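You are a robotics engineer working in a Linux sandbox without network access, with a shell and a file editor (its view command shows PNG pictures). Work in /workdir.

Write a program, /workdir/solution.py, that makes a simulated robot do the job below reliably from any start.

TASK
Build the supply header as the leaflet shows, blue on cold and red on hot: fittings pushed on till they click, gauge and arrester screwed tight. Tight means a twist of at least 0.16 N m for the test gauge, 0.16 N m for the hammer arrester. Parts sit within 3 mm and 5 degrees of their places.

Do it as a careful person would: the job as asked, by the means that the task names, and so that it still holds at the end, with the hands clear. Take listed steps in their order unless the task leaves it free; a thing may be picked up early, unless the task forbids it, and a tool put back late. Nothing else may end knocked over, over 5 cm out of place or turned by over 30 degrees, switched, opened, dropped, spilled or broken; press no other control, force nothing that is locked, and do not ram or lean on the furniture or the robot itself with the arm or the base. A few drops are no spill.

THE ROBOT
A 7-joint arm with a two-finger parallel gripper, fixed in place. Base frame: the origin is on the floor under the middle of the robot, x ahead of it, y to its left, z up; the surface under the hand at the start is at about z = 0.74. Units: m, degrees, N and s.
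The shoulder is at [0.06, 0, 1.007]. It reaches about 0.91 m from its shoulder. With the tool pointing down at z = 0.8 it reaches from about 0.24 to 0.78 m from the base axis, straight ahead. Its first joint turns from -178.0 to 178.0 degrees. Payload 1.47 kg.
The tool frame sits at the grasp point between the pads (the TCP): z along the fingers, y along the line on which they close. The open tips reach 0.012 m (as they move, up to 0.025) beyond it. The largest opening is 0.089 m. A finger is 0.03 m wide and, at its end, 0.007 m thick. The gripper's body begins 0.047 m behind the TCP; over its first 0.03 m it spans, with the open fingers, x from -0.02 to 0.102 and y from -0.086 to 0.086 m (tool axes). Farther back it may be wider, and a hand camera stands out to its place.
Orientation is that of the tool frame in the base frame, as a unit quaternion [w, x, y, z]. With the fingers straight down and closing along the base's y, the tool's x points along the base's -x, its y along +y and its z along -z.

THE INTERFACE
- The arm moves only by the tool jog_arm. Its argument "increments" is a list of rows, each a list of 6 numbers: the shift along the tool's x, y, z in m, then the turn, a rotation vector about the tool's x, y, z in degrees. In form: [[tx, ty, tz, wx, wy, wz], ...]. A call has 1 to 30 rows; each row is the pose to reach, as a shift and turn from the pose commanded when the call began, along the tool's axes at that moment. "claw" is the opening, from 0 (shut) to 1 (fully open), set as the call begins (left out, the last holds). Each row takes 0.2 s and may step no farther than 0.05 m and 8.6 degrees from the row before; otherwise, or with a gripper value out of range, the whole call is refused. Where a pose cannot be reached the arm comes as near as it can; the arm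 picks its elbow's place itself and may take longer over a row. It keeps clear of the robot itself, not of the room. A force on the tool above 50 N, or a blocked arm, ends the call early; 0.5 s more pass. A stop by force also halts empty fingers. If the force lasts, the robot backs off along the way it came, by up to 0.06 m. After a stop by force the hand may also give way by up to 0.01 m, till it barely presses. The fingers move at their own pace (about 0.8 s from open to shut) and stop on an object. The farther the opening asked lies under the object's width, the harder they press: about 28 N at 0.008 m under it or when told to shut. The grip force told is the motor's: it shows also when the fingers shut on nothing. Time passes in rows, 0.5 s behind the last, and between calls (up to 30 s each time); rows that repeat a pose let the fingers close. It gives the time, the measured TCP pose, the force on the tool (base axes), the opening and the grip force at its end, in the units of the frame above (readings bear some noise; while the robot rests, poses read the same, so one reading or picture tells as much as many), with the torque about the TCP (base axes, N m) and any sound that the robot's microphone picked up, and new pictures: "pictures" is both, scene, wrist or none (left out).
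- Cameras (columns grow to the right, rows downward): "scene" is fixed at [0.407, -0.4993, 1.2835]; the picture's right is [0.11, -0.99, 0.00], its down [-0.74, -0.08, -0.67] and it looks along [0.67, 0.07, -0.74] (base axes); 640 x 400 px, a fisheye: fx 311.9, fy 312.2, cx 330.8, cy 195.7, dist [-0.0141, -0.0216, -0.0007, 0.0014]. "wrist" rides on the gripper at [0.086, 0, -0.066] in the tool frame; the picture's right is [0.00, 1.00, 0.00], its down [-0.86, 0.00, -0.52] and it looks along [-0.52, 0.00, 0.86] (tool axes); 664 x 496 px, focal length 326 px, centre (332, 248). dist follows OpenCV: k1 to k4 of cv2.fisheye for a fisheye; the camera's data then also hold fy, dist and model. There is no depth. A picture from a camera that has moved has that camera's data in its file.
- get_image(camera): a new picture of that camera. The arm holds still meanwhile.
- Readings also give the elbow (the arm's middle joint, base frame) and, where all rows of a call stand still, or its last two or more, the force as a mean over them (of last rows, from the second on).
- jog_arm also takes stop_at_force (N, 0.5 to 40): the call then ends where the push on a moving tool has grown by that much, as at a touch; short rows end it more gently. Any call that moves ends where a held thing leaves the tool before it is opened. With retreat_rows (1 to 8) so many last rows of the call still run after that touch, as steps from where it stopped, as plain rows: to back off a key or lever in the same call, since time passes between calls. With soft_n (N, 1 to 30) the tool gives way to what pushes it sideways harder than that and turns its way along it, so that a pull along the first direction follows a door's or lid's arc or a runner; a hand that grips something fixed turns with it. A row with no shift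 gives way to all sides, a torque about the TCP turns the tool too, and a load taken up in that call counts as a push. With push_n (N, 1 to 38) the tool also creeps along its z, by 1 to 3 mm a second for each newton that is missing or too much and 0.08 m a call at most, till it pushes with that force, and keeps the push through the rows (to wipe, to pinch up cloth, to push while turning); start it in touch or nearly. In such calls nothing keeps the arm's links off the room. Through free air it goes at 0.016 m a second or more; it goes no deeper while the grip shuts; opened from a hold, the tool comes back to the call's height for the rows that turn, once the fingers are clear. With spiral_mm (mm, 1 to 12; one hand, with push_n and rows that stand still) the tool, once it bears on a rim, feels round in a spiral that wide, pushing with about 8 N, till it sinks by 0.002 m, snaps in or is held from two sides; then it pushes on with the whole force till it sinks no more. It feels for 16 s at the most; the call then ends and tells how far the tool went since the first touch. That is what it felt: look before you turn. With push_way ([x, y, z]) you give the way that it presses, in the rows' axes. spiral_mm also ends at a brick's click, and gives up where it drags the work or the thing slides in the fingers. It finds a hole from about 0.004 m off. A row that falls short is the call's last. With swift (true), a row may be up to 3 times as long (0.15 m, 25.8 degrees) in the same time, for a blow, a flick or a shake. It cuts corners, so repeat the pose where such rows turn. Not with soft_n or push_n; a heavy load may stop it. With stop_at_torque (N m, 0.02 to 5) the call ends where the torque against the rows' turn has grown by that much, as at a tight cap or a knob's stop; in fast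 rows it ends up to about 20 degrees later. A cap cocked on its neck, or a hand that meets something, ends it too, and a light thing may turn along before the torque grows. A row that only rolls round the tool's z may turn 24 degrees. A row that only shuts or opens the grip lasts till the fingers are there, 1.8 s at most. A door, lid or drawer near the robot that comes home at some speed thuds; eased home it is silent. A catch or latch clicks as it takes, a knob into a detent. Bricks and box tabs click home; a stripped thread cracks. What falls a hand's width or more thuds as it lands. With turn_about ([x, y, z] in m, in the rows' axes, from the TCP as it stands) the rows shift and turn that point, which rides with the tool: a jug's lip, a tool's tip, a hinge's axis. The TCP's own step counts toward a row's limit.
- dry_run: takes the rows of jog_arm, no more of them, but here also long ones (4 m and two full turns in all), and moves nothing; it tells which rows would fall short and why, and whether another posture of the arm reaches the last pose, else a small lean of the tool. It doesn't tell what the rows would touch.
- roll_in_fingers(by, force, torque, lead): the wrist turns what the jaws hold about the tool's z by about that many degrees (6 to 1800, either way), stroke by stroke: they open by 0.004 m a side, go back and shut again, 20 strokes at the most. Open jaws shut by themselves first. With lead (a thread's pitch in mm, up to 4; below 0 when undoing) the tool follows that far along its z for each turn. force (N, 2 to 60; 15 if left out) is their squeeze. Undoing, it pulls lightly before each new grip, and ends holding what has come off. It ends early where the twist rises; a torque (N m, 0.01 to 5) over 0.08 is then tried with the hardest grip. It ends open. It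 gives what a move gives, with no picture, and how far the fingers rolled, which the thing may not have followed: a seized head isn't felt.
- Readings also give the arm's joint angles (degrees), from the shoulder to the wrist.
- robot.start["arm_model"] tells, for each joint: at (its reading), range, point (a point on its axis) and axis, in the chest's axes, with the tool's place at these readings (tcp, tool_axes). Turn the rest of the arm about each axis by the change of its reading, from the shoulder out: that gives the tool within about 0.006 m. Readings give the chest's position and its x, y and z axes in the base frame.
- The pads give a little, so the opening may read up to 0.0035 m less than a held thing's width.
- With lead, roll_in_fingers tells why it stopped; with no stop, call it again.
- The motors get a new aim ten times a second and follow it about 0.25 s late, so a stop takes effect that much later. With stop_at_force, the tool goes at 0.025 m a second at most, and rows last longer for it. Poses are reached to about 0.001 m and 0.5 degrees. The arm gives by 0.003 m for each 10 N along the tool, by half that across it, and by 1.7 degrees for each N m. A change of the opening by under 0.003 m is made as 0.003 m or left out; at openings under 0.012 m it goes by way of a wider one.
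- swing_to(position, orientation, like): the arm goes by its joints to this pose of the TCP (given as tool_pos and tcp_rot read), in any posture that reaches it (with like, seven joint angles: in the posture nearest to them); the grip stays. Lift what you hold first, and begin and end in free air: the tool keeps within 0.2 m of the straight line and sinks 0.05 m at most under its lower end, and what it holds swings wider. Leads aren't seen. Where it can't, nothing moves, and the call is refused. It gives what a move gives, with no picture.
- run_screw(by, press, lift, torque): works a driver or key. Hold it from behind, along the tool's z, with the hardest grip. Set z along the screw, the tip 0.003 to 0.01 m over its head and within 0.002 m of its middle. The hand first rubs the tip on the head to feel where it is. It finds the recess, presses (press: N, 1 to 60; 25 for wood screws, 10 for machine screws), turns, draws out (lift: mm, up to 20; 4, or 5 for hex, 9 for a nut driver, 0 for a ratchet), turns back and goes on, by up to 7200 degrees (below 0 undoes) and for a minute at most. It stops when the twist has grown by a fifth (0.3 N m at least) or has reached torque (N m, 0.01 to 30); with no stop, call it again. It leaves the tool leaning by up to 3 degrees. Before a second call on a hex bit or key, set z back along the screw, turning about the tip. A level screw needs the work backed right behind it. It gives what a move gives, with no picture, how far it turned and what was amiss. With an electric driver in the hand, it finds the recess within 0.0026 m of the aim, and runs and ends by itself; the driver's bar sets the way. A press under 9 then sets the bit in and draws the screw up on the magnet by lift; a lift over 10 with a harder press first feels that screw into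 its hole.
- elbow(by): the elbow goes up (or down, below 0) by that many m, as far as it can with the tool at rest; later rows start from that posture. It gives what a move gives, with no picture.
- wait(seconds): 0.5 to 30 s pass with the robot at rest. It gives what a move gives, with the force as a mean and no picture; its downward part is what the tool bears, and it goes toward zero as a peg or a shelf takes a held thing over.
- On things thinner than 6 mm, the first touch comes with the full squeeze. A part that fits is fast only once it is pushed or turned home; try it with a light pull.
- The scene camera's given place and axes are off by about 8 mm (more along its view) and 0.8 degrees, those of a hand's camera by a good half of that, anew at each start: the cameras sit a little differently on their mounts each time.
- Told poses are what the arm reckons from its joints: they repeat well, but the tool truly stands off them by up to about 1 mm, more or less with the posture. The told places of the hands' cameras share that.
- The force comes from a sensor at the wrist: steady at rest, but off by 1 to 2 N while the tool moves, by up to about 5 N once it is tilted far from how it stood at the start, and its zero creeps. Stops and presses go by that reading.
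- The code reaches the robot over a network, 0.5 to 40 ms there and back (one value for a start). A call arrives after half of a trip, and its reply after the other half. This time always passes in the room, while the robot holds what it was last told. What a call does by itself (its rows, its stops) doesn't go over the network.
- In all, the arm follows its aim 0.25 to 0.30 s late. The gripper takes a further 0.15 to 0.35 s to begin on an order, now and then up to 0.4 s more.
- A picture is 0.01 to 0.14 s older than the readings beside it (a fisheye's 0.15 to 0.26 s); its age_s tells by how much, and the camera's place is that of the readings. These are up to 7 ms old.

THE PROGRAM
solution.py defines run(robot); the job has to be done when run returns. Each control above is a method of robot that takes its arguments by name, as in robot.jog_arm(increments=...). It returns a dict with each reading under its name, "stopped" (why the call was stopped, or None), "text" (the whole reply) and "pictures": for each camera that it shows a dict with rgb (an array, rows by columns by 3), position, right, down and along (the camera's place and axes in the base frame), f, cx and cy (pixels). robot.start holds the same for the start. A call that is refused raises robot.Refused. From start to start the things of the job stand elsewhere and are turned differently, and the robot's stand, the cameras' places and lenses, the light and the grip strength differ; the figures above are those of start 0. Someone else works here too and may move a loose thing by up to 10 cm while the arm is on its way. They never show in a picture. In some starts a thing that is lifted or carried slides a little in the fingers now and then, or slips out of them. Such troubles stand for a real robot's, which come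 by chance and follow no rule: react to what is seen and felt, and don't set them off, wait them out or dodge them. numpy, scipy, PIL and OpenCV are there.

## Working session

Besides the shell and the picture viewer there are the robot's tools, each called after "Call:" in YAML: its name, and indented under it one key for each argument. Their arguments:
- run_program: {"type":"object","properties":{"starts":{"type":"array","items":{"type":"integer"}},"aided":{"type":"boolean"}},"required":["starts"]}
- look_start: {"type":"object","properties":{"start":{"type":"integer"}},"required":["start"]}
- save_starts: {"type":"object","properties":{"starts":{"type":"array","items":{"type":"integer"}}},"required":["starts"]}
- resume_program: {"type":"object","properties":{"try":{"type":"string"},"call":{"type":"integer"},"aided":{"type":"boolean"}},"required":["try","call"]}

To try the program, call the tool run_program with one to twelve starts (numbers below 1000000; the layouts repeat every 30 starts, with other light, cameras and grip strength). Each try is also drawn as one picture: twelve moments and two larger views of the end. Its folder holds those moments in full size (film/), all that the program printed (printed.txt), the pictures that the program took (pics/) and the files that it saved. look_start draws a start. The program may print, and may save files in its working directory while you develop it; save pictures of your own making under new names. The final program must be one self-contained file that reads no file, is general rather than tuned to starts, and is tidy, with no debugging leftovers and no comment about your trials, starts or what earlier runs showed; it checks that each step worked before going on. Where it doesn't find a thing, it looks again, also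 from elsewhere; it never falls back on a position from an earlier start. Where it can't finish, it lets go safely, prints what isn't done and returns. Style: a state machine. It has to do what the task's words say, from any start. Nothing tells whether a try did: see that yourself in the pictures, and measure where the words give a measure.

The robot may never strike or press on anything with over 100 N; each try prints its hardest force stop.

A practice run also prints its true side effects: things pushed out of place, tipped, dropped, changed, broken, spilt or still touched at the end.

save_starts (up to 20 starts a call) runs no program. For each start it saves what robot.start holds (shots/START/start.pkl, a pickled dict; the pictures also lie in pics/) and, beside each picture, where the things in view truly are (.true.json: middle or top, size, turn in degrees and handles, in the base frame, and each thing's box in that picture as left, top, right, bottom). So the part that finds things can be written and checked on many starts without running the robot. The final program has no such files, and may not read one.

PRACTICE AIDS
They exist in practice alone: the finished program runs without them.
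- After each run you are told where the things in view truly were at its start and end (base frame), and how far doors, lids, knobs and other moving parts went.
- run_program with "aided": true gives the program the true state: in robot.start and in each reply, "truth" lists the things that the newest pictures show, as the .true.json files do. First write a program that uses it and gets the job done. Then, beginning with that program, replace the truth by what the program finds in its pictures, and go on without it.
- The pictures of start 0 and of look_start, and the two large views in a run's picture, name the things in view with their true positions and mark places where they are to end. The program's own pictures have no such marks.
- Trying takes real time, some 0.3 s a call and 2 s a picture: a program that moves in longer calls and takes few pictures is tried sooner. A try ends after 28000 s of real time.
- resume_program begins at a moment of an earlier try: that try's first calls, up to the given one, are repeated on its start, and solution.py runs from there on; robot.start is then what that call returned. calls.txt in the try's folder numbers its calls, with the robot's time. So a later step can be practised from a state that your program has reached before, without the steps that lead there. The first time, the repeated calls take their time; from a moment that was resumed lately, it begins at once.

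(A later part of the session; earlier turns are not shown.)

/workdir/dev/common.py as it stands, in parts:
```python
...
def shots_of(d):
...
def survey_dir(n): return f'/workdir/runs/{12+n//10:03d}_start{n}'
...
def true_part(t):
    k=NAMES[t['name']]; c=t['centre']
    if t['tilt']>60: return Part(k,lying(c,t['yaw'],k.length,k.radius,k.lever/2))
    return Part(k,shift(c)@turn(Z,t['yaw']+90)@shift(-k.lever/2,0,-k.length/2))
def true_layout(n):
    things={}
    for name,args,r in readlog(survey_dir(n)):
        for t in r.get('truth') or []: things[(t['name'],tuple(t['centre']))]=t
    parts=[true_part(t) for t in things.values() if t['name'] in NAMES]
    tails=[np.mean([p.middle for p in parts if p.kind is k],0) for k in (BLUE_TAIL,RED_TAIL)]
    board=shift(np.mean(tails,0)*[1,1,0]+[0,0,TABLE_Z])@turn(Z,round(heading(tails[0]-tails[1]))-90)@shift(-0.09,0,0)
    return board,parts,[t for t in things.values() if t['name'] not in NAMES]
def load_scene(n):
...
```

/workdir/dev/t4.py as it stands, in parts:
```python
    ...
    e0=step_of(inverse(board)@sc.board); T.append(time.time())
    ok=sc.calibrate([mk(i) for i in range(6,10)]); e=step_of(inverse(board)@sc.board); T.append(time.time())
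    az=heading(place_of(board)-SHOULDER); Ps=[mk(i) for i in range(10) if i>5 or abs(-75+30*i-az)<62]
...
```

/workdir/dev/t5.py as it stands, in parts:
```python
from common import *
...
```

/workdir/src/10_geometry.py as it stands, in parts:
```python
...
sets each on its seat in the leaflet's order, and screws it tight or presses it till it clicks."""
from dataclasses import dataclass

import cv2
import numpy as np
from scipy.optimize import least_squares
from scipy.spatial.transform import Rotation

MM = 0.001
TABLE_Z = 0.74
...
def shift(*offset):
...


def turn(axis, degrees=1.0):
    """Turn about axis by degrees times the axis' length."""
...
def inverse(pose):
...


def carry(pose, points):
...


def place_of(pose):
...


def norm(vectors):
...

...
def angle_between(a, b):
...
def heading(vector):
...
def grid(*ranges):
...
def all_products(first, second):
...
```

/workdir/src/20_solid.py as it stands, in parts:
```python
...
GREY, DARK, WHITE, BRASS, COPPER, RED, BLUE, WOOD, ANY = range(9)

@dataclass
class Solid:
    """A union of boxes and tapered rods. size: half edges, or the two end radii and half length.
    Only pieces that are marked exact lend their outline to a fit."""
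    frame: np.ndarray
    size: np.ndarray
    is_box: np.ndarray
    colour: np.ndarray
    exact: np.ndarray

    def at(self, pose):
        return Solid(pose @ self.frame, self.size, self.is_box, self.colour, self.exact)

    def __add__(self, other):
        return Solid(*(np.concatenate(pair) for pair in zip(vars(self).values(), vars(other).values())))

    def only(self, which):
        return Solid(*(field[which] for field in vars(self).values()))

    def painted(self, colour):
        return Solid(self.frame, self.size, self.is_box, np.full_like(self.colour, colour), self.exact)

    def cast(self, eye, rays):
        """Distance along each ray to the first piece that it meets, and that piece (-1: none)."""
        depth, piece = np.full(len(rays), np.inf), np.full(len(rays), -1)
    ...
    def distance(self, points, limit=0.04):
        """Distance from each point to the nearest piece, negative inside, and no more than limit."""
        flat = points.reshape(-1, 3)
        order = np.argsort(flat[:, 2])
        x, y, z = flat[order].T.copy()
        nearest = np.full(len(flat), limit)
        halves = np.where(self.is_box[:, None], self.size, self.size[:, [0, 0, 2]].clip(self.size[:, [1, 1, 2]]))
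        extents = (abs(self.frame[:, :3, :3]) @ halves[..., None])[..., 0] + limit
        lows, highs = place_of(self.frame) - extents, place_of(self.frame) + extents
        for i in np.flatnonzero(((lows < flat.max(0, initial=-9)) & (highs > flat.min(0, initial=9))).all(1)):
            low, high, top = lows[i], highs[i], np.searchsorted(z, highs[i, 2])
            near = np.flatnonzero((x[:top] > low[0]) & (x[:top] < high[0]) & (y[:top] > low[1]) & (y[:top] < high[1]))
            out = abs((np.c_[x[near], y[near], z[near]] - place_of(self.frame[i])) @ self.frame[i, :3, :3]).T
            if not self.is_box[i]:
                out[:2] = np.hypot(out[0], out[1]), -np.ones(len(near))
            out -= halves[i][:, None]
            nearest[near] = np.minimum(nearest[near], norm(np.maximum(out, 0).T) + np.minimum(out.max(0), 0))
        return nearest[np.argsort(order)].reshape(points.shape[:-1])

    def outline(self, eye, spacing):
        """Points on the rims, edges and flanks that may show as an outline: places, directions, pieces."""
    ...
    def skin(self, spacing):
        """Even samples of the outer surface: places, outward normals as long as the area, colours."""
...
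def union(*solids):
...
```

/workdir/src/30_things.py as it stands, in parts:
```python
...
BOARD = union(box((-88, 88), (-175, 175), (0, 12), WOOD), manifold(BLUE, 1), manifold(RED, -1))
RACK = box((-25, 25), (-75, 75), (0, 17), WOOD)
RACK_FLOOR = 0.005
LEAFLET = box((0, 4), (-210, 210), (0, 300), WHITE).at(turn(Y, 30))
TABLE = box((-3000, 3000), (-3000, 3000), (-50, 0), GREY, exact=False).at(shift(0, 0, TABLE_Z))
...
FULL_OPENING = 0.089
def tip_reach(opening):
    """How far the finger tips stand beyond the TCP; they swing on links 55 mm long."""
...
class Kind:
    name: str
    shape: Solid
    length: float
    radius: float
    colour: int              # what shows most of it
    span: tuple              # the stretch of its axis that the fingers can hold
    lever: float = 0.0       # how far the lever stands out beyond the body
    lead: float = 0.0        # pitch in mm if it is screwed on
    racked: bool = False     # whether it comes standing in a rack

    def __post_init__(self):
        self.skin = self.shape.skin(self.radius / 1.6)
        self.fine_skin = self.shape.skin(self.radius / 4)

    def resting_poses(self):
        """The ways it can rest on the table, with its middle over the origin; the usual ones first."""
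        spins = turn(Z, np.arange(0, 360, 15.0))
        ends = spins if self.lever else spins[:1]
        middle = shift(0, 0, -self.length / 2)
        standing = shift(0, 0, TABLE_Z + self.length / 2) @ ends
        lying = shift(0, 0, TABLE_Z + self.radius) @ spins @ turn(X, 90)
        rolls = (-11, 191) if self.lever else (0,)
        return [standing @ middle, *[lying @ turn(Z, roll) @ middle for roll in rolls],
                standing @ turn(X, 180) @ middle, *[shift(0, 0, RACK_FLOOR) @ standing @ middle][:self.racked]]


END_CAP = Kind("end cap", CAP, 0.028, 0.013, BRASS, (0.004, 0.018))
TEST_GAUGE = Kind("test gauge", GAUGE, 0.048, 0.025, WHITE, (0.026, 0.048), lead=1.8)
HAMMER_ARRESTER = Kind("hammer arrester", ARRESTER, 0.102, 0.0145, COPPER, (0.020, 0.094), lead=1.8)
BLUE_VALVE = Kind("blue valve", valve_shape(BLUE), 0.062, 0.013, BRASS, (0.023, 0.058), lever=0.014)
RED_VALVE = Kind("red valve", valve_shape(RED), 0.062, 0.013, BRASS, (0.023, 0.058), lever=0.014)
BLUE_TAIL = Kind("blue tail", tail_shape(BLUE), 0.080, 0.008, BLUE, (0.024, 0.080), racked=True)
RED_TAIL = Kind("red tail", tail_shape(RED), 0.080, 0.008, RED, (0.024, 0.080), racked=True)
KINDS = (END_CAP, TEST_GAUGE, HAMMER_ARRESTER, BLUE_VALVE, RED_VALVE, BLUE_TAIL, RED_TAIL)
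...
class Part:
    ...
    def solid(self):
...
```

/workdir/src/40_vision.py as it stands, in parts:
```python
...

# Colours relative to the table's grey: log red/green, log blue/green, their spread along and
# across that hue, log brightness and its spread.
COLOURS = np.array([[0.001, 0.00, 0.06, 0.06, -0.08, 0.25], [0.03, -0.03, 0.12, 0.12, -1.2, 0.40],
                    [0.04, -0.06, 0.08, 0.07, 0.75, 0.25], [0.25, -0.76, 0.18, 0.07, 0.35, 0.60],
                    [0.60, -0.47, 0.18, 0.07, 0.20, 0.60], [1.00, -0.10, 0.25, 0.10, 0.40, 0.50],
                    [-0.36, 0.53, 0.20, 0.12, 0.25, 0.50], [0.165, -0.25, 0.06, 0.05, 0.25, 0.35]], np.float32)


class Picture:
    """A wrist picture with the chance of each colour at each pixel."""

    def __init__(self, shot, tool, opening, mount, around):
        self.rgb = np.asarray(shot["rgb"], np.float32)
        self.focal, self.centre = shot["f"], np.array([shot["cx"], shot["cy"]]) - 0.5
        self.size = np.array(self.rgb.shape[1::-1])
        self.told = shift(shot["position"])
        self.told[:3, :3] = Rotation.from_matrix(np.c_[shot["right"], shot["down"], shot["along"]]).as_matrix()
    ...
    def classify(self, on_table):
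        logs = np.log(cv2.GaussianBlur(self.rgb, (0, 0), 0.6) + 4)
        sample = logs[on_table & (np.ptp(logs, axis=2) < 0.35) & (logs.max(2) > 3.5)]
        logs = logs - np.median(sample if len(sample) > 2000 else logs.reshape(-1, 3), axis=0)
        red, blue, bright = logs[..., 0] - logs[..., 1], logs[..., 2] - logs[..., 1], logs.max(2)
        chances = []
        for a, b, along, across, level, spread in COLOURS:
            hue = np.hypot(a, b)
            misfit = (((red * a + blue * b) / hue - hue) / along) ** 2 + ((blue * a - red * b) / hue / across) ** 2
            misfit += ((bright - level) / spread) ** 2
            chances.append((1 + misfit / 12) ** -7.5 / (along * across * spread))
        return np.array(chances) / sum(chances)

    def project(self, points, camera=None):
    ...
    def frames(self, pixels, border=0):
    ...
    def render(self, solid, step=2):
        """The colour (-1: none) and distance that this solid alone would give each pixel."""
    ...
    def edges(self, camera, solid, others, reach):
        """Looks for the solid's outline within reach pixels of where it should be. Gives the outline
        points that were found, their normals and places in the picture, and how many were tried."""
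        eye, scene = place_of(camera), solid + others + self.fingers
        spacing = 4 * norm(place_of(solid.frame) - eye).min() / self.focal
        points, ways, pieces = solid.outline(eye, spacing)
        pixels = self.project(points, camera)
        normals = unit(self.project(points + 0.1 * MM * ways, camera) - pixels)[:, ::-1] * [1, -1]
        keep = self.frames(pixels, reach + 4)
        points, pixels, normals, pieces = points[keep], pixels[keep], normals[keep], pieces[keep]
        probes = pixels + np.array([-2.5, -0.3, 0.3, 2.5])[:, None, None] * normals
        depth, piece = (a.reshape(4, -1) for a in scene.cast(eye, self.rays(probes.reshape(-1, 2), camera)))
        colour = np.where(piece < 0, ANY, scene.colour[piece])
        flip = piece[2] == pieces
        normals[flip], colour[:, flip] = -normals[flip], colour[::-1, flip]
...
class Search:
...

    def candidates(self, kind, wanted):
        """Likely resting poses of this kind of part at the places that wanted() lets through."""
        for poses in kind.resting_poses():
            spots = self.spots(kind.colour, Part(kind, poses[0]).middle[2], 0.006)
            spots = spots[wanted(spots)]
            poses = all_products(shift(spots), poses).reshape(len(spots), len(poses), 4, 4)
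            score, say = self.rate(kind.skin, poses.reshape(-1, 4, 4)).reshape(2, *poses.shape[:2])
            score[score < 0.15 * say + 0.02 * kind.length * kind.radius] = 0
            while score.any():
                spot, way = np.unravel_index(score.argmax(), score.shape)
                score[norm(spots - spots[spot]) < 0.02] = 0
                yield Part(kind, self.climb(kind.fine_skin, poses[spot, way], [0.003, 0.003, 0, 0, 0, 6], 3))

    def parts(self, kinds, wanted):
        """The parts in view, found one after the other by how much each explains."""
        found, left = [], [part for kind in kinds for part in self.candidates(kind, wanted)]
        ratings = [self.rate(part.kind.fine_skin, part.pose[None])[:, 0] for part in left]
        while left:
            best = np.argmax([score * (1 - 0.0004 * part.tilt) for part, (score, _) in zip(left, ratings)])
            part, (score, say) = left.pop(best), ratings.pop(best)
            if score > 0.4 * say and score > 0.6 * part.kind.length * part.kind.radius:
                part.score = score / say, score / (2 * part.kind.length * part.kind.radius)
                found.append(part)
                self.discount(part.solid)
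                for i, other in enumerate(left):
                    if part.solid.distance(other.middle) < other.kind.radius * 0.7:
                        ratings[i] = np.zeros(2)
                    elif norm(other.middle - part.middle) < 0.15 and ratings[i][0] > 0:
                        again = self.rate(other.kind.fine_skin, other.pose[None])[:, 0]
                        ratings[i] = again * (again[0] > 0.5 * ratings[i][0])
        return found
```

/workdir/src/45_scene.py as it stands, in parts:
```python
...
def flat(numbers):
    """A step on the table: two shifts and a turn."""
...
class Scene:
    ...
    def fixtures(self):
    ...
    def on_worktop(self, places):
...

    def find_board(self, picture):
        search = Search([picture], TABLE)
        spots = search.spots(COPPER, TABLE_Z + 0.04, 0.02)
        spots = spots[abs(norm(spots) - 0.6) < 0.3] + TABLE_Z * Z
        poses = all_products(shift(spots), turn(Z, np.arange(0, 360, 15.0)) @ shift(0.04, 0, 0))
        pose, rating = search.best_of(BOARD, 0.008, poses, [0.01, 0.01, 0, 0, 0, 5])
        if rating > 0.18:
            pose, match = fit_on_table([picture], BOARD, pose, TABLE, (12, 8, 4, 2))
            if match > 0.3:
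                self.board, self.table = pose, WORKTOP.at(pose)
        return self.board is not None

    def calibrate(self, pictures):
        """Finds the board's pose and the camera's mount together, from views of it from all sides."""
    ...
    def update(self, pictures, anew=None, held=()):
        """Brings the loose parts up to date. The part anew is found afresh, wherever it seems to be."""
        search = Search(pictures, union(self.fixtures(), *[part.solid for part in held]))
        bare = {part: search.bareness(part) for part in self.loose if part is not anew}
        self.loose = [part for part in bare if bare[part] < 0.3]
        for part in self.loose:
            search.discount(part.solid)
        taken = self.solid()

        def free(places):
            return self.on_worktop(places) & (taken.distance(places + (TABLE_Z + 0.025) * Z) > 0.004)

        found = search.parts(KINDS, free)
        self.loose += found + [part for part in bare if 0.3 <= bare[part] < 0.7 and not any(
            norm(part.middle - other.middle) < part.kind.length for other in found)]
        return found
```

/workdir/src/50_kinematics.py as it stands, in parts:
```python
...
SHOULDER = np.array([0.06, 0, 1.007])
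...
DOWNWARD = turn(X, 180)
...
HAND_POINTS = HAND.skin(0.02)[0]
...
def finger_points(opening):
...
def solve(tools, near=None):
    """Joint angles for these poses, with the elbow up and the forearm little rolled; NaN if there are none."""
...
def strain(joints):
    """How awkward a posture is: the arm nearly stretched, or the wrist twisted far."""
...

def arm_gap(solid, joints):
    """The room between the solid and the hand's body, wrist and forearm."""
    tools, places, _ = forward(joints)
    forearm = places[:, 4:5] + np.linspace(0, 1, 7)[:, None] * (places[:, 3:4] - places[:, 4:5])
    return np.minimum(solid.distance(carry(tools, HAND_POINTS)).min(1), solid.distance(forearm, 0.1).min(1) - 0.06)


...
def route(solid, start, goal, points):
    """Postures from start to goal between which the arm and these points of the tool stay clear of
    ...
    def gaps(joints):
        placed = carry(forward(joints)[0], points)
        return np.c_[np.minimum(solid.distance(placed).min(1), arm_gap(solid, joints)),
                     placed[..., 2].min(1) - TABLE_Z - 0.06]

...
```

```bash
cd /workdir/dev; sed -i "s/t\['yaw'\]+90/t['yaw']-90/" common.py; export OMP_NUM_THREADS=1 OPENBLAS_NUM_THREADS=1; (python t4.py $(seq 0 14) > ../tmp/o1.txt &  python t4.py $(seq 15 29) > ../tmp/o2.txt; wait); cat ../tmp/o1.txt ../tmp/o2.txt | sed 's/True True//; s/-\?180\.//g' | cut -c1-260
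```

```text
0  [-0.6  0.6  0.3] [  90. -299. ] [ 88. 301.   0.] [0.7 1.4 3.3 8.1] [5.1 1.5] [0.49 1.01] []
1  [-0.5 -0.5  0.1] [ 89. 300.   0.] [  89. -301.  ] [ 0.5  1.   3.8 12.2] [3.7 3. ] [0.55 1.17] []
2  [0.2 1.  0.2] [ 89. 302.  -0.] [  91. -299.    0.] [-17.   5.] 0 [ 0.4  1.3  3.9 10.5] [5.6 2. ] [0.59 0.86] []
3  [ 0.6  0.2 -0. ] [ 91. 300.   0.] [  91. -300.  ] [ 0.4  1.4  4.5 11.5] [5.4 1.5] [0.47 0.85] []
4  [ 0.9 -0.5 -0.1] [ 92. 300.  -0.] [  92. -301.    0.] [ 0.5  1.4  4.8 14. ] [3.4 2.5] [0.51 0.73] []
5  [ 0.7 -0.3 -0.1] [ 91. 300.  -0.] [  90. -301.   -0.] [ 0.5  1.4  5.1 10. ] [5.4 1.5] [0.48 0.88] []
6  [0.4 0.9 0.2] [  91. -299.    0.] [ 89. 302.   0.] [ 0.4  1.2  4.4 11.6] [3.4 1.5] [0.6  1.03] []
7  [ 0.1 -0.1 -0. ] [  90. -302.    0.] [ 91. 300.  -0.] [ 0.4  1.1  4.7 11.4] [5. 2.] [0.4  1.16] ['MISS end cap [0.62 0.23 0.75]', 'MISS end cap [0.56 0.3  0.75]']
8  [ 0.3 -0.3 -0.3] [ 91. 299.  -0.] [  89. -301.   -0.] [ 0.5  1.4  4.5 11.8] [5.7 1.5] [0.5  0.86] []
9  [ 0.1 -0.1 -0. ] [ 90. 300.  -0.] [  90. -301.    0.] [-17.  -1.] 0 [ 0.4  1.1  3.6 10.5] [2.6 1.5] [0.56 0.93] []
10  [-0.2 -0.8 -0.2] [ 91. 299.  -0.] [  89. -301.  ] [ 0.5  1.4  4.4 12.7] [3.1 1. ] [0.55 1.15] ['BAD end cap [ 0.88 -0.21  0.75] as end cap d2 a90 l0']
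11  [0.7 1.6 0.5] [  89.  303. ] [  93. -298. ] [-9. 14.] 1 [ 0.5  1.4  4.4 11.2] [4.9 2. ] [0.46 0.97] []
12  [-0.1 -0.2  0.1] [ 90. 300.  -0.] [  89. -300.   -1.] [-17.   0.] 0 [ 0.5  1.4  4.6 11.4] [2.  2.5] [0.5  0.63] []
13  [0.5 0.  0.4] [ 89. 301.   0.] [  91. -300.   -0.] [ 0.6  1.6  3.5 13. ] [5.2 2.5] [0.52 0.49] []
14  [-0.7  0.3 -0.2] [  88. -300.    0.] [ 89. 300.  -0.] [ 0.5  1.3  4.4 11.7] [5.1 2.5] [0.52 0.57] []
15  [-0.5 -0.7 -0. ] [ 90. 300.  -0.] [  89. -301.  ] [-18.  -1.] 0 [0.7 1.5 4.3 8.9] [5. 1.] [0.42 0.87] []
16  [ 1.5 -0.3 -0. ] [ 92. 300.  -0.] [  91. -301.   -1.] [ 0.5  1.3  4.1 11.2] [5.7 2.5] [0.64 0.56] []
17  [-0.   0.3  0.5] [  92. -298.    1.] [ 89. 301. 179.] [-17.   2.] 0 [ 0.6  1.6  5.  10.5] [5.1 2.5] [0.5  0.89] ['BAD blue tail [0.7  0.24 0.78] as blue tail d7 a0 l0']
18  [-0.5  0.6  0.1] [  90. -300.    0.] [ 89. 301.  -0.] [ 0.4  1.   3.2 12.6] [3.2 1. ] [0.46 0.73] []
19  [-0.5 -0.6 -0. ] [ 90. 299.  -0.] [  88. -301.  179.] [ 0.5  1.4  4.3 10.1] [5. 1.] [0.65 0.63] []
20  [-0.5  0.4 -0. ] [  89. -300. ] [ 89. 300.  -0.] [ 0.6  1.6  4.5 12.9] [3.1 3. ] [0.58 0.86] []
21  [0.1 0.2 0.2] [ 89. 301.   0.] [  90. -300.   -0.] [ 0.4  1.4  5.2 14.4] [2.2 1. ] [0.62 1.07] []
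22  [ 2.1  0.1 -0.2] [  92. -301.    0.] [ 92. 300.   0.] [ 0.5  1.5  5.  12.3] [4.1 1. ] [0.47 0.76] ['BAD end cap [ 0.43 -0.26  0.75] as end cap d3 a90 l0']
23  [ 0.3  0.7 -0. ] [ 90. 301.   0.] [  90. -300.    0.] [ 0.5  1.4  4.8 10.8] [3.2 1.5] [0.56 1.1 ] []
24  [ 0.1 -1.2 -0.2] [ 91. 299.  -0.] [  89. -302.   -0.] [ 0.4  1.2  3.8 10.1] [5.4 3.5] [0.52 1.12] []
25  [-0.2 -0.2 -0.2] [ 90. 300.  -0.] [  89. -301. ] [0.4 1.1 3.5 8.4] [3.7 0.5] [0.52 0.79] []
26  [1.3 0.4 0.5] [  93. -299.   -0.] [ 89. 301.   0.] [ 0.4  1.2  3.9 14.6] [6.  1.5] [0.44 0.8 ] ['BAD end cap [ 0.39 -0.25  0.75] as end cap d6 a0 l0']
27  [0.1 1.3 0.5] [  92. -298.    0.] [ 88. 302.   0.] [-17.   3.] 1 [ 0.5  1.6  3.9 14.2] [5.9 1.5] [0.51 1.09] ['MISS end cap [0.48 0.2  0.75]']
28  [ 0.7 -0.5  0.1] [ 90. 300.   0.] [  91. -301.   -1.] [ 0.4  1.   4.  10.9] [2.9 2. ] [0.54 0.6 ] []
29  [ 0.4 -0.2  0.1] [  90. -300.   -0.] [ 90. 300.  -0.] [ 0.5  1.   4.9 13. ] [2.5 1. ] [0.58 1.29] []
```

```bash
cd /workdir/dev; python t5.py 7 0.62,0.23 0.56,0.3; cp ../tmp/a.png ../tmp/b.png;  python t5.py 27 0.48,0.2; cp ../tmp/a.png ../tmp/c.png; python t5.py 22 0.43,-0.26; cd ..; python - <<'E'
import cv2,numpy as np
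cv2.imwrite('tmp/a.png',np.vstack([cv2.imread(f'tmp/{c}.png') for c in 'bca']))
E
```

```text
end cap [(0.0, 0.0), (0.44, 0.73), (-0.23, 0.29), (0.34, 0.68), (0.0, 0.0), (0.03, 0.21), (-0.05, 0.12), (0.32, 0.73)]
end cap [(0.0, 0.0), (0.31, 0.55), (-0.16, 0.41), (0.31, 0.6), (0.0, 0.0), (0.0, 0.0), (0.0, 0.0), (0.0, 0.0)]
end cap [(0.0, 0.0), (0.0, 0.0), (-0.14, 0.3), (0.18, 0.43), (0.0, 0.0), (-0.07, 0.49), (0.31, 0.76), (0.28, 0.77)]
end cap [(0.05, 0.34), (0.11, 0.25), (0.0, 0.0), (0.0, 0.0), (0.4, 0.76), (0.36, 0.77), (0.06, 0.15), (0.0, 0.0)]
```

View /workdir/tmp/a.png

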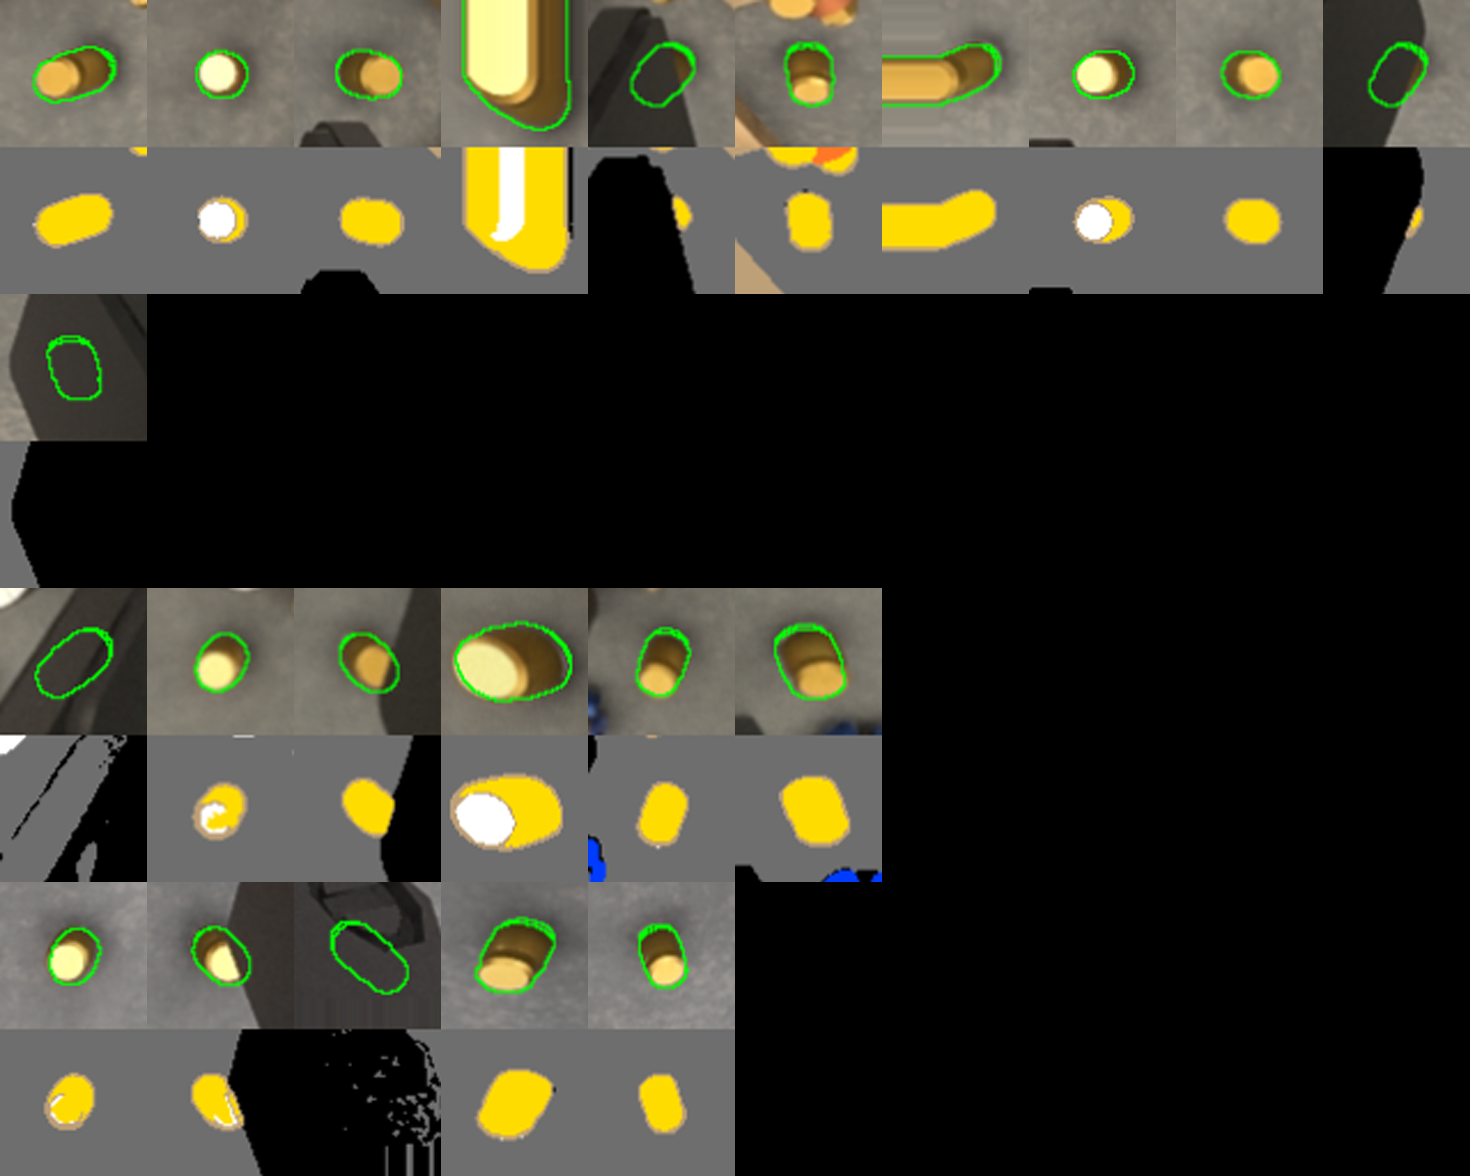

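```bash
cd /workdir/dev; cat > t6.py <<'E'
from common import *
import matplotlib
E
cat > t6.py <<'E'
from common import *
rows={'cap':[],'gauge':[],'arr':[],'valvew':[]}
for n in range(30):
    board,parts,oth=true_layout(n); sh=shots_of(survey_dir(n)); sc=load_scene(n)
    for i in (2,3,7,8):
        P=Picture(*sh[i][:3],sc.mount,sc.fixtures()); hid=P.render(sc.fixtures()+P.fingers)[0]
        logs=np.log(cv2.GaussianBlur(P.rgb,(0,0),0.6)+4); g=np.median(logs[(hid==GREY)&(P.colours==GREY)],0)
        for p in parts:
            key,loc={END_CAP:('cap',[0,0,0.028]),TEST_GAUGE:('gauge',[0.006,0.004,0.048]),HAMMER_ARRESTER:('arr',[0,0.014,0.063])}.get(p.kind,(None,0))
            if not key: continue
            u=P.project(carry(p.pose,np.array([loc])))[0].round().astype(int)
            if P.frames(u,5) and cv2.dilate((hid==ANY).astype('u1'),np.ones((21,21)))[u[1],u[0]]==0:
                l=logs[u[1],u[0]]-g; rows[key].append([n,l[0]-l[1],l[2]-l[1],l.max(),*P.rgb[u[1],u[0]],P.colours[u[1],u[0]]])
np.set_printoptions(precision=2)
c=np.array(rows['cap']); print(len(c)); print(c[c[:,-1]!=BRASS][:,:])
for k in ('gauge','arr'):
    c=np.array(rows[k]); print(k,np.bincount(c[:,-1].astype(int))); c=c[c[:,3]>0.3]; print(np.percentile(c[:,1:4],[0,2,50,98,100],axis=0))
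E
python t6.py
```

```text
443
[[  7.    -0.04  -0.15   0.77 254.   254.   199.     2.  ]
 [  7.    -0.04  -0.14   0.72 255.   254.   202.     2.  ]
 [  7.    -0.03  -0.29   0.71 255.   252.   172.     2.  ]
 [ 14.     0.03  -0.35   0.81 234.   230.   154.     7.  ]
 [ 15.     0.05  -0.37   0.75 246.   243.   176.     7.  ]
 [ 17.     0.71  -0.27   0.62 190.    82.    59.     5.  ]
 [ 18.    -0.    -0.32   0.8  249.   250.   171.     2.  ]
 [ 20.     0.03  -0.36   0.81 254.   255.   186.     7.  ]
 [ 27.    -0.01  -0.32   0.82 244.   237.   154.     2.  ]]
gauge [ 1  0 69]
[[-0.04 -0.06  0.66]
 [-0.03 -0.06  0.68]
 [ 0.01 -0.01  0.81]
 [ 0.05  0.07  0.91]
 [ 0.06  0.08  1.02]]
arr [ 0  0 73]
[[ 0.   -0.08  0.54]
 [ 0.01 -0.08  0.58]
 [ 0.03 -0.05  0.72]
 [ 0.05 -0.01  0.86]
 [ 0.05  0.01  0.95]]
```

```bash
cd /workdir; python - <<'E'
f='src/40_vision.py'; s=open(f).read()
a=s.index('# Colours relative'); b=s.index('class Picture')
s=s[:a]+'''# Colours relative to the table's grey: log red/green, log blue/green, their spread along and
# across that hue, log brightness and its spread.
SHADES = ((GREY, 0.001, 0.00, 0.06, 0.06, -0.08, 0.25), (DARK, 0.03, -0.03, 0.12, 0.12, -1.2, 0.40),
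          (WHITE, 0.02, -0.04, 0.065, 0.06, 0.75, 0.25), (BRASS, 0.25, -0.76, 0.18, 0.07, 0.35, 0.60),
          (BRASS, 0.00, -0.30, 0.10, 0.05, 0.80, 0.15), (COPPER, 0.60, -0.47, 0.18, 0.07, 0.20, 0.60),
          (RED, 1.00, -0.10, 0.25, 0.10, 0.40, 0.50), (BLUE, -0.36, 0.53, 0.20, 0.12, 0.25, 0.50),
          (WOOD, 0.165, -0.25, 0.06, 0.05, 0.25, 0.35))


'''+s[b:]
s=s.replace('''        chances = []
        for a, b, along, across, level, spread in COLOURS:
            hue = np.hypot(a, b)
''','''        chances = np.zeros((ANY, *bright.shape), np.float32)
        for colour, a, b, along, across, level, spread in SHADES:
            hue = (a * a + b * b) ** 0.5
''').replace('''            chances.append((1 + misfit / 12) ** -7.5 / (along * across * spread))
        return np.array(chances) / sum(chances)
''','''            chances[colour] += (1 + misfit / 12) ** -7.5 / (along * across * spread)
        return chances / chances.sum(0)
''')
s=s.replace("score * (1 - 0.0004 * part.tilt)","score * (1 - 0.0008 * part.tilt)").replace("if score > 0.4 * say and","if score > 0.33 * say and")
s=s.replace('''        points, ways, pieces = solid.outline(eye, spacing)
''','''        points, ways, pieces = solid.outline(eye, spacing)
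''')
open(f,'w').write(s)
f='dev/t4.py'; s=open(f).read()
s=s.replace("ok=sc.calibrate([mk(i) for i in range(6,10)])","az=heading(place_of(board)-SHOULDER); ok=sc.calibrate([mk(i) for i in range(10) if i>5 or abs(-75+30*i-az)<50])").replace("d>0.006","d>0.007")
open(f,'w').write(s)
E
cd dev; export OMP_NUM_THREADS=1 OPENBLAS_NUM_THREADS=1; (python t4.py $(seq 0 14) > ../tmp/o1.txt 2>&1 &  python t4.py $(seq 15 29) > ../tmp/o2.txt 2>&1; wait); cat ../tmp/o1.txt ../tmp/o2.txt | sed 's/True True//; s/\[[^]]*\] \[[^]]* -\?[23]0[0-9]\.[^]]*\]//' | awk '{print}' | cut -c1-200 | sed -E 's/\[ *[0-9]+\. +-?[23][0-9][0-9]\.[^]]*\]//g'
```

```text
0  [-0.7  0.6  0.1]  [ 0.6  2.6  5.1 13.2] [5.2 1.5] [0.51 1.01] []
1    [ 0.6  2.   4.8 14.8] [2.8 2.5] [0.61 1.17] []
2    [-17.   4.] 0 [0.4 2.1 3.8 9.5] [5.3 2. ] [0.62 0.84] []
3    [0.4 1.9 3.4 9.2] [5.8 1.5] [0.5  0.83] []
4    [ 0.4  1.9  3.5 10.4] [3.  1.5] [0.55 0.74] []
5    [ 0.4  2.2  4.3 13.1] [5.4 1.5] [0.5  0.92] []
6  [0.3 1.  0. ]  [ 0.5  2.5  4.3 12. ] [2.2 1.5] [0.65 1.25] []
7    [ 0.5  3.   4.3 11.3] [5. 2.] [0.52 1.05] []
8    [ 0.5  2.1  3.3 13.6] [5.3 1.5] [0.61 0.92] []
9    [-17.  -1.] 0 [ 0.4  3.4  4.9 11.5] [5.2 1.5] [0.59 0.94] []
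10    [ 0.4  2.4  4.9 13.2] [3.6 2. ] [0.54 1.2 ] []
11    [-10.  13.] 1 [0.5 2.5 3.7 9.5] [3.9 1. ] [0.56 1.14] []
12    [-17.   0.] 0 [ 0.5  2.4  4.5 12.1] [5.6 3.5] [0.57 0.64] []
13    [0.3 2.2 3.5 9.7] [5. 1.] [0.6  0.52] []
14    [ 0.4  2.9  5.7 13. ] [5.2 1. ] [0.57 0.8 ] []
15    [-18.  -1.] 0 [ 0.7  2.7  4.5 11.2] [5.  1.5] [0.47 0.86] []
16    [ 0.4  2.1  4.1 12.6] [6.1 2.5] [0.64 0.56] []
17  [0.1 0.4 0. ]  [-17.   1.] 0 [ 0.5  2.1  3.6 11.3] [5.5 3. ] [0.56 0.98] []
18    [ 0.4  2.2  4.2 10.1] [2.2 2. ] [0.61 0.84] []
19    [0.4 1.9 3.5 9.7] [5. 1.] [0.66 0.64] []
20    [ 0.4  2.1  3.6 11.8] [2.1 1.5] [0.62 0.89] []
21    [ 0.5  2.3  4.8 14. ] [2.5 2. ] [0.65 1.11] []
22    [ 0.5  2.7  4.2 10.7] [3.6 2. ] [0.53 0.87] []
23    [ 0.5  2.9  4.4 11.5] [2.8 2. ] [0.59 1.15] []
24  [ 0.1 -1.2 -0.1]  [ 0.5  2.2  5.5 11.5] [3.5 2. ] [0.52 1.14] []
25    [ 0.5  2.7  4.4 11.4] [5. 1.] [0.54 0.79] []
26    [ 0.5  2.9  5.2 10.2] [5.3 2.5] [0.5  0.79] []
27  [0.2 1.4 0.1]  [-17.   0.] 1 [0.5 2.1 3.7 8.8] [5.7 1.5] [0.56 1.13] []
28    [ 0.4  2.4  4.6 11.2] [5.4 1.5] [0.55 0.59] []
29    [ 0.4  2.   3.8 13.3] [2.6 1. ] [0.6  1.32] []
```

```bash
cd /workdir
python - <<'E'
f='src/30_things.py'; s=open(f).read()
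s=s.replace('''        return [standing @ middle, *[lying @ turn(Z, roll) @ middle for roll in rolls],
                standing @ turn(X, 180) @ middle, *[shift(0, 0, RACK_FLOOR) @ standing @ middle][:self.racked]]
''','''        return [standing @ middle, *[lying @ turn(Z, roll) @ middle for roll in rolls],
                standing @ turn(X, 180) @ middle]
''').replace('''    racked: bool = False     # whether it comes standing in a rack
''','').replace(", racked=True","")
s=s.rstrip('\n')+'''


@dataclass
class Seat:
    """Where a part is to end: the place of its lower end on the board, in mm."""
    kind: Kind
    place: tuple
    depth: float = 0.018     # how far it goes down from the rim that it first meets

    def pose(self, board):
        return board @ shift(np.array(self.place) * MM) @ turn(Z, 180)


OUTLETS = (((40, 115), BLUE_VALVE, BLUE_TAIL), ((40, 40), BLUE_VALVE, BLUE_TAIL),
           ((-40, -115), RED_VALVE, RED_TAIL), ((-40, -40), RED_VALVE, RED_TAIL))
SEATS = (Seat(HAMMER_ARRESTER, (-40, 120, 62), 0.010), Seat(TEST_GAUGE, (40, -120, 62), 0.010),
         Seat(END_CAP, (40, -35, 62)), Seat(END_CAP, (-40, 35, 62)),
         *[Seat(valve, (*at, 62)) for at, valve, _ in OUTLETS],
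         *[Seat(tail, (*at, 106)) for at, _, tail in OUTLETS],
         *[Seat(END_CAP, (*at, 168)) for at, _, _ in OUTLETS])


'''
open(f,'w').write(s)
f='src/40_vision.py'; s=open(f).read()
s=s.replace('''    def candidates(self, kind, wanted):
        """Likely resting poses of this kind of part at the places that wanted() lets through."""''','''    def candidates(self, kind, floor):
        """Likely resting poses of this kind of part. floor() gives the height over the table on which
        a part would rest at each place, NaN where none can."""''').replace('''            spots = spots[wanted(spots)]
''','''            spots[:, 2] = floor(spots)
            spots = spots[np.isfinite(spots[:, 2])]
''').replace("def parts(self, kinds, wanted)","def parts(self, floor)").replace("for kind in kinds for part in self.candidates(kind, wanted)","for kind in KINDS for part in self.candidates(kind, floor)")
open(f,'w').write(s)
f='src/45_scene.py'; s=open(f).read()
s=s.replace('''        taken = self.solid()

        def free(places):
            return self.on_worktop(places) & (taken.distance(places + (TABLE_Z + 0.025) * Z) > 0.004)

        found = search.parts(KINDS, free)
''','''        found = search.parts(self.floor)
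''').replace('''    def find_board(''','''    def floor(self, places):
        """The height over the table on which a part would rest at each place; NaN where there's no room."""
        low = places * [1, 1, 0] + (TABLE_Z + 0.010) * Z
        heights = np.where(BOARD.at(self.board).distance(low) < 0, PLATE_TOP, 0)
        for rack in self.props[1:]:
            heights[rack.distance(low) < 0] = RACK_FLOOR
        room = self.solid().distance(low + 0.015 * Z) > 0.004
        return np.where(self.on_worktop(places) & room, heights, np.nan)

    def find_board(''')
open(f,'w').write(s)
f='src/30_things.py'; s=open(f).read()
s=s.replace("RACK_FLOOR = 0.005\n","PLATE_TOP, RACK_FLOOR = 0.012, 0.005\n")
open(f,'w').write(s)
E
cat > src/55_plan.py <<'E'
# ---------------------------------------------------------------- choosing grips

SLACK = 0.012        # how much wider than a part the jaws open to take it or let it go
STAND_OFF = 0.07     # how far back from a grip the hand looks at the part
SPINS = turn(Z, np.arange(0, 360, 15.0))


@dataclass
class Grips:
    """Poses of the tool in a part's frame, with the width between the pads and what speaks against each."""
    pose: np.ndarray
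    width: np.ndarray
    cost: np.ndarray

    def only(self, which):
        return Grips(self.pose[which], self.width[which], self.cost[which])


@cache
def side_grips(kind):
    """Grips with the pads on a part's sides, the tool leaning by any angle to its axis."""
    low, high = kind.span
    side, tilt, height, depth = grid((0, 90, 180, 270) if kind.lever else (0,), np.arange(-165, 181, 15),
                                     np.arange(low + 0.002, high + 0.008, 0.008), (0.010, 0.005, 0)).T
    lever = kind.lever * (side % 180 > 0)
    width = 2 * kind.radius + lever
    poses = (shift(np.c_[lever / 2, 0 * lever, height]) @ turn(Z, side) @ turn(Y, tilt) @ DOWNWARD
             @ shift(np.outer(depth - tip_reach(width), Z)))
    heights = np.arange(low, high, MM)
    x, _, z = np.moveaxis(carry(inverse(poses), np.outer(heights, Z)), -1, 0)
    on_pad = (abs(x) < 0.0145) & (abs(z - tip_reach(width)[:, None] + 0.018) < 0.018)
    held = on_pad.sum(1) * MM
    middle = (on_pad * heights).sum(1) * MM / np.maximum(held, MM)
    cost = 0.6 * np.maximum(1 - held / min(high - low, 0.026), 0) + 3 * middle
    cost += 8 * abs(middle - kind.length / 2) * abs(np.sin(np.radians(tilt)))
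    fits = (held > 0.008) & (kind.shape.distance(carry(poses, HAND_POINTS)).min(1) > 0.008)
    fits &= carry(inverse(poses), kind.skin[0])[..., 2].min(1) > -0.038
    return Grips(poses, width, cost).only(fits & ((abs(tilt) % 180 > 0) | (depth > 0.008)))


def end_grips(kind):
    """Grips with the pads on a part's two ends."""
    poses = shift(0, 0, kind.length / 2) @ all_products(SPINS, turn(X, [90, -90]))
    poses = all_products(poses, shift(np.outer(np.array([0.008, 0.003, -0.002]) - tip_reach(kind.length), Z)))
    grips = Grips(poses, np.full(len(poses), kind.length), np.tile([0.8, 0.9, 1.1], len(poses) // 3))
    return grips.only(grips.width + SLACK < FULL_OPENING)


def lean(tools):
    return angle_between(tools[..., :3, 2], -Z)


def rate_tools(tools, widths, solid, slack=SLACK):
    """What speaks against having the hand at each of these poses round a part; inf where it can't be."""
    costs, widths = np.full(len(tools), np.inf), np.broadcast_to(widths, len(tools))
    for width in np.unique(widths):
        points = finger_points(width + slack) + (tip_reach(width) - tip_reach(width + slack)) * Z
        some = np.flatnonzero((widths == width) & (lean(tools) < 76))
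        some = some[carry(tools[some], points)[..., 2].min(1, initial=9) > TABLE_Z + 1.8 * MM]
        joints = solve(tools[some])
        some, joints = some[np.isfinite(joints[:, 0])], joints[np.isfinite(joints[:, 0])]
        backed = solve(tools[some] @ shift(0, 0, -STAND_OFF))
        some, joints, backed = (a[np.isfinite(backed[:, 0])] for a in (some, joints, backed))
        fingers_gap = solid.only(solid.colour != GREY).distance(carry(tools[some], points), 0.012).min(1)
        body_gap = arm_gap(solid, joints, 0.025)
        cost = np.maximum(strain(joints), strain(backed)) + (1 - fingers_gap / 0.012) ** 2 + (1 - body_gap / 0.025) ** 2
        costs[some] = np.where((fingers_gap > 1.5 * MM) & (body_gap > 0.005), cost, np.inf)
    return costs


def ways_to_take(part, solid):
    """The grips with which a part can be taken where it is."""
    grips = side_grips(part.kind)
    spins = SPINS if not part.kind.lever else turn(Z, [0.0] if part.tilt < 45 else [0.0, -11, 11])
    poses = spins @ grips.pose[:, None]
    tools = part.pose @ poses
    costs = rate_tools(tools.reshape(-1, 4, 4), np.repeat(grips.width, len(spins)), solid).reshape(poses.shape[:2])
    costs += (lean(tools) / 90) ** 2 + 2 * abs(tools[..., 2, 1])
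    costs[abs(tools[..., 2, 1]) > 0.3] = np.inf
    grips = Grips(poses[np.arange(len(poses)), costs.argmin(1)], grips.width, grips.cost + costs.min(1))
    if not np.isfinite(grips.cost).any() and 45 < part.tilt < 135:
        grips = end_grips(part.kind)
        grips.cost += rate_tools(part.pose @ grips.pose, grips.width, solid)
    return grips.only(np.isfinite(grips.cost))


@dataclass
class Move:
    """To take a part with this grip and bring it to this pose, on its seat or on the table."""
    part: Part
    grip: np.ndarray
    width: float
    target: np.ndarray
    mounts: bool


def best_move(part, grips, targets, solid, mounts=False, most_lean=76):
    tools = (targets[:, None] @ grips.pose).reshape(-1, 4, 4)
    target, grip = grid(range(len(targets)), range(len(grips.cost))).astype(int).T
    costs = grips.cost[grip] + (lean(tools) / (35 if mounts else 70)) ** 2
    order = np.argsort(costs)
    order = order[lean(tools[order]) <= most_lean]
    best, least = None, np.inf
    for some in np.array_split(order, 1 + len(order) // 300):
        if len(some) and costs[some[0]] < least:
            total = costs[some] + rate_tools(tools[some], grips.width[grip[some]], solid)
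            if total.min() < least:
                best, least = some[total.argmin()], total.min()
    if best is None:
        return None
    return Move(part, grips.pose[grip[best]], grips.width[grip[best]], targets[target[best]], mounts)


def free_spots(scene, part):
    """Clear places in easy reach for putting a part down, the best first."""
    spots = carry(scene.board, grid(np.arange(-0.28, 0.0, 0.02), np.arange(-0.5, 0.51, 0.02), [0]))
    spots = spots[abs(norm((spots - SHOULDER)[:, :2]) - 0.48) < 0.14]
    solid = scene.solid(part)
    solid = solid.only(place_of(solid.frame)[:, 2] > TABLE_Z)
    room = solid.distance(spots + 0.02 * Z, 0.12)
    merit = room - 0.12 * norm(spots - part.middle) - 0.2 * abs(norm((spots - SHOULDER)[:, :2]) - 0.5)
    merit[room < 0.05] = -np.inf
    for _ in range(4):
        if np.isfinite(merit.max()):
            spot = spots[merit.argmax()]
            merit[norm(spots - spot) < 0.1] = -np.inf
            yield spot * [1, 1, 0]


def plan_shift(scene, part, grips):
    """A move that stands a part up in easy reach or, failing that, lays it with its top to the robot."""
    solid, (standing, *lying, _) = scene.solid(part), part.kind.resting_poses()
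    for stands in (True, False):
        for spot in free_spots(scene, part):
            targets = shift(spot) @ (SPINS @ standing[0] if stands else np.concatenate(lying))
            if not stands:
                targets = targets[angle_between(targets[:, :3, 2], (SHOULDER - spot) * [1, 1, 0]) < 50]
            move = best_move(part, grips, targets, solid)
            if move:
                return move
    return None


def plan_move(scene, part, seat):
    """The next move that brings a part nearer to its seat, if there is one."""
    kind, solid = part.kind, scene.solid(part)
    grips = ways_to_take(part, solid)
    if seat and part.tilt < 10:
        near = norm((part.middle - SHOULDER)[:2]) < 0.63
        most_lean = 1 if kind.lead else 61 if near or kind.radius < 0.01 else 31
        targets = seat.pose(scene.board) @ (SPINS[:1] if kind.lever else SPINS)
        move = best_move(part, grips, targets, solid, True, most_lean)
        if move:
            return move
    return plan_shift(scene, part, grips) if len(grips.cost) else None


def gets_walled_in(scene, part):
    """Whether the header will be in the way of taking this part by the time that it is needed."""
    last = max(i for i, seat in enumerate(SEATS) if seat.kind is part.kind)
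    header = [seat.kind.shape.at(seat.pose(scene.board)) for seat in SEATS[:last]]
    return ways_to_take(part, union(scene.fixtures(), *header)).cost.min(initial=np.inf) > 2.5


def fingertip_pose(top, solid):
    """The tool's pose for pressing on a part's top with the shut fingers' tips, or their edge."""
    tilts = np.array([0, 10, -10, 20, -20, 30, -30])
    touches = turn(X, tilts) @ shift(np.c_[0 * tilts, 0.007 * np.sign(tilts), np.full(7, tip_reach(0))]) @ DOWNWARD
    tools = shift(top) @ all_products(SPINS, touches)
    costs = rate_tools(shift(0, 0, 0.015) @ tools, 0, solid, 0) + (lean(tools) / 20) ** 2
    return tools[costs.argmin()] if np.isfinite(costs.min()) else None


E
python - <<'E'
f='/workdir/src/10_geometry.py'; s=open(f).read()
s=s.replace("from dataclasses import dataclass\n","from dataclasses import dataclass\nfrom functools import cache\n").replace("from scipy.optimize import least_squares\n","")
open(f,'w').write(s)
f='/workdir/src/50_kinematics.py'; s=open(f).read()
s=s.replace("def arm_gap(solid, joints):","def arm_gap(solid, joints, limit):").replace("solid.distance(carry(tools, HAND_POINTS)).min(1), solid.distance(forearm, 0.1).min(1) - 0.06)","solid.distance(carry(tools, HAND_POINTS), limit).min(1),\n                      solid.distance(forearm, limit + 0.06).min(1) - 0.06)").replace("arm_gap(solid, joints)),","arm_gap(solid, joints, 0.04)),")
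open(f,'w').write(s)
f='/workdir/src/20_solid.py'; s=open(f).read()
s=s.replace('''        order = np.argsort(flat[:, 2])
        x, y, z = flat[order].T.copy()
''','''        x, y, z = flat.T.copy()
''').replace('''        for i in np.flatnonzero(((lows < flat.max(0, initial=-9)) & (highs > flat.min(0, initial=9))).all(1)):
            low, high, top = lows[i], highs[i], np.searchsorted(z, highs[i, 2])
            near = np.flatnonzero((x[:top] > low[0]) & (x[:top] < high[0]) & (y[:top] > low[1]) & (y[:top] < high[1]))
''','''        first, last = np.array([(a.min(initial=9), a.max(initial=-9)) for a in (x, y, z)]).T
        for i in np.flatnonzero(((lows < last) & (highs > first)).all(1)):
            near = np.flatnonzero((z < highs[i, 2]) & (x > lows[i, 0]) & (x < highs[i, 0]))
            near = near[(y[near] > lows[i, 1]) & (y[near] < highs[i, 1])]
''').replace("return nearest[np.argsort(order)].reshape","return nearest.reshape")
open(f,'w').write(s)
E
cat > dev/t7.py <<'E'
from common import *
N=[int(a) for a in sys.argv[1:]] or range(30)
AB={END_CAP:'c',TEST_GAUGE:'G',HAMMER_ARRESTER:'A',BLUE_VALVE:'v',RED_VALVE:'v',BLUE_TAIL:'t',RED_TAIL:'t'}
def go(q,tool,solid,pts):
    g=solve(tool[None])[0]; w=route(solid,q,g,pts) if np.isfinite(g[0]) else None
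    if w is None: out.append('NOROUTE')
    return g if np.isfinite(g[0]) else q
def do(m):
    global q
    T=m.part.pose@m.grip; T2=m.target@m.grip
    go(q,T@shift(0,0,-STAND_OFF),sc.solid(),finger_points(m.width+SLACK)); sc.loose.remove(m.part)
    q=solve((shift(0,0,0.04)@T)[None])[0]
    if not np.isfinite(q[0]): out.append('NOLIFT'); q=solve(T[None])[0]
    go(q,shift(0,0,0.035)@T2,sc.solid(),np.r_[finger_points(m.width),carry(inverse(m.grip),m.part.kind.skin[0])])
    q=solve((T2@shift(0,0,-STAND_OFF))[None])[0]
    new=Part(m.part.kind,m.target); (sc.mounted if m.mounts else sc.loose).append(new)
    out.append(f"{AB[new.kind]}{lean(T):.0f}{'e' if abs(m.grip[2,1])>0.9 else ''}{'>' if m.mounts else '^' if new.tilt<10 else '_'}{lean(T2):.0f}")
    if m.mounts and not new.kind.lead:
        P=fingertip_pose(new.middle+new.kind.length/2*Z,sc.solid())
        if P is None: out.append('NOPRESS')
        else:
            q=go(q,shift(0,0,0.015)@P,sc.solid(),finger_points(0))
            if lean(P)>1: out[-1]+=f'p{lean(P):.0f}'
    return new
for n in N:
    sc=load_scene(n); sc.loose=true_layout(n)[1]; out=[]; t0=time.time(); q=np.array([0,-10,0,105,0,80,0.])
    for p in list(sc.loose):
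        if gets_walled_in(sc,p):
            out.append('PARK'); m=plan_move(sc,p,None)
            if m: do(m)
            else: out.append('FAIL '+p.kind.name+str(p.middle.round(3)))
    for seat in SEATS:
        for k in range(4):
            m=None
            for p in sorted([p for p in sc.loose if p.kind is seat.kind],key=lambda p:(p.tilt>10,norm(p.middle-place_of(seat.pose(sc.board))))):
                m=plan_move(sc,p,seat)
                if m: break
            if not m: out.append('FAIL '+p.kind.name+str(p.middle.round(3))); sc.mounted.append(Part(seat.kind,seat.pose(sc.board))); break
            do(m)
            if m.mounts: break
        else: out.append('LOOP')
    print(n,round(time.time()-t0),*out,flush=True)
E
cd dev; export OMP_NUM_THREADS=1 OPENBLAS_NUM_THREADS=1; python t7.py 0 4
```

```text
0 14 A16^75 A0>0 G0>0 c15>15 c0>0 v0_0 v45^45 v0>0 v0_0 v0_0 v0_0 v0_0 LOOP v0_0 v0_0 v0_0 v0_0 LOOP v0_0 v0_0 v0_0 v0_0 LOOP t0>0 t0>0 t15>15 t30>30 c0>0 c0>0 c15>15 c0>0
4 15 PARK c30^30 FAIL hammer arrester[0.839 0.235 0.754] G15^15 G0>0 c30>30 c0>0 v45^45 v30>30p10 v30^60 v0>0p10 v0_0 v11e_11 v30^60 v0>0 v30^60 v0>0 t30>30p10 t45>45p10 t0>0 t15>15 c15>15p10 c15>15p10 c0>0 c0>0
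```

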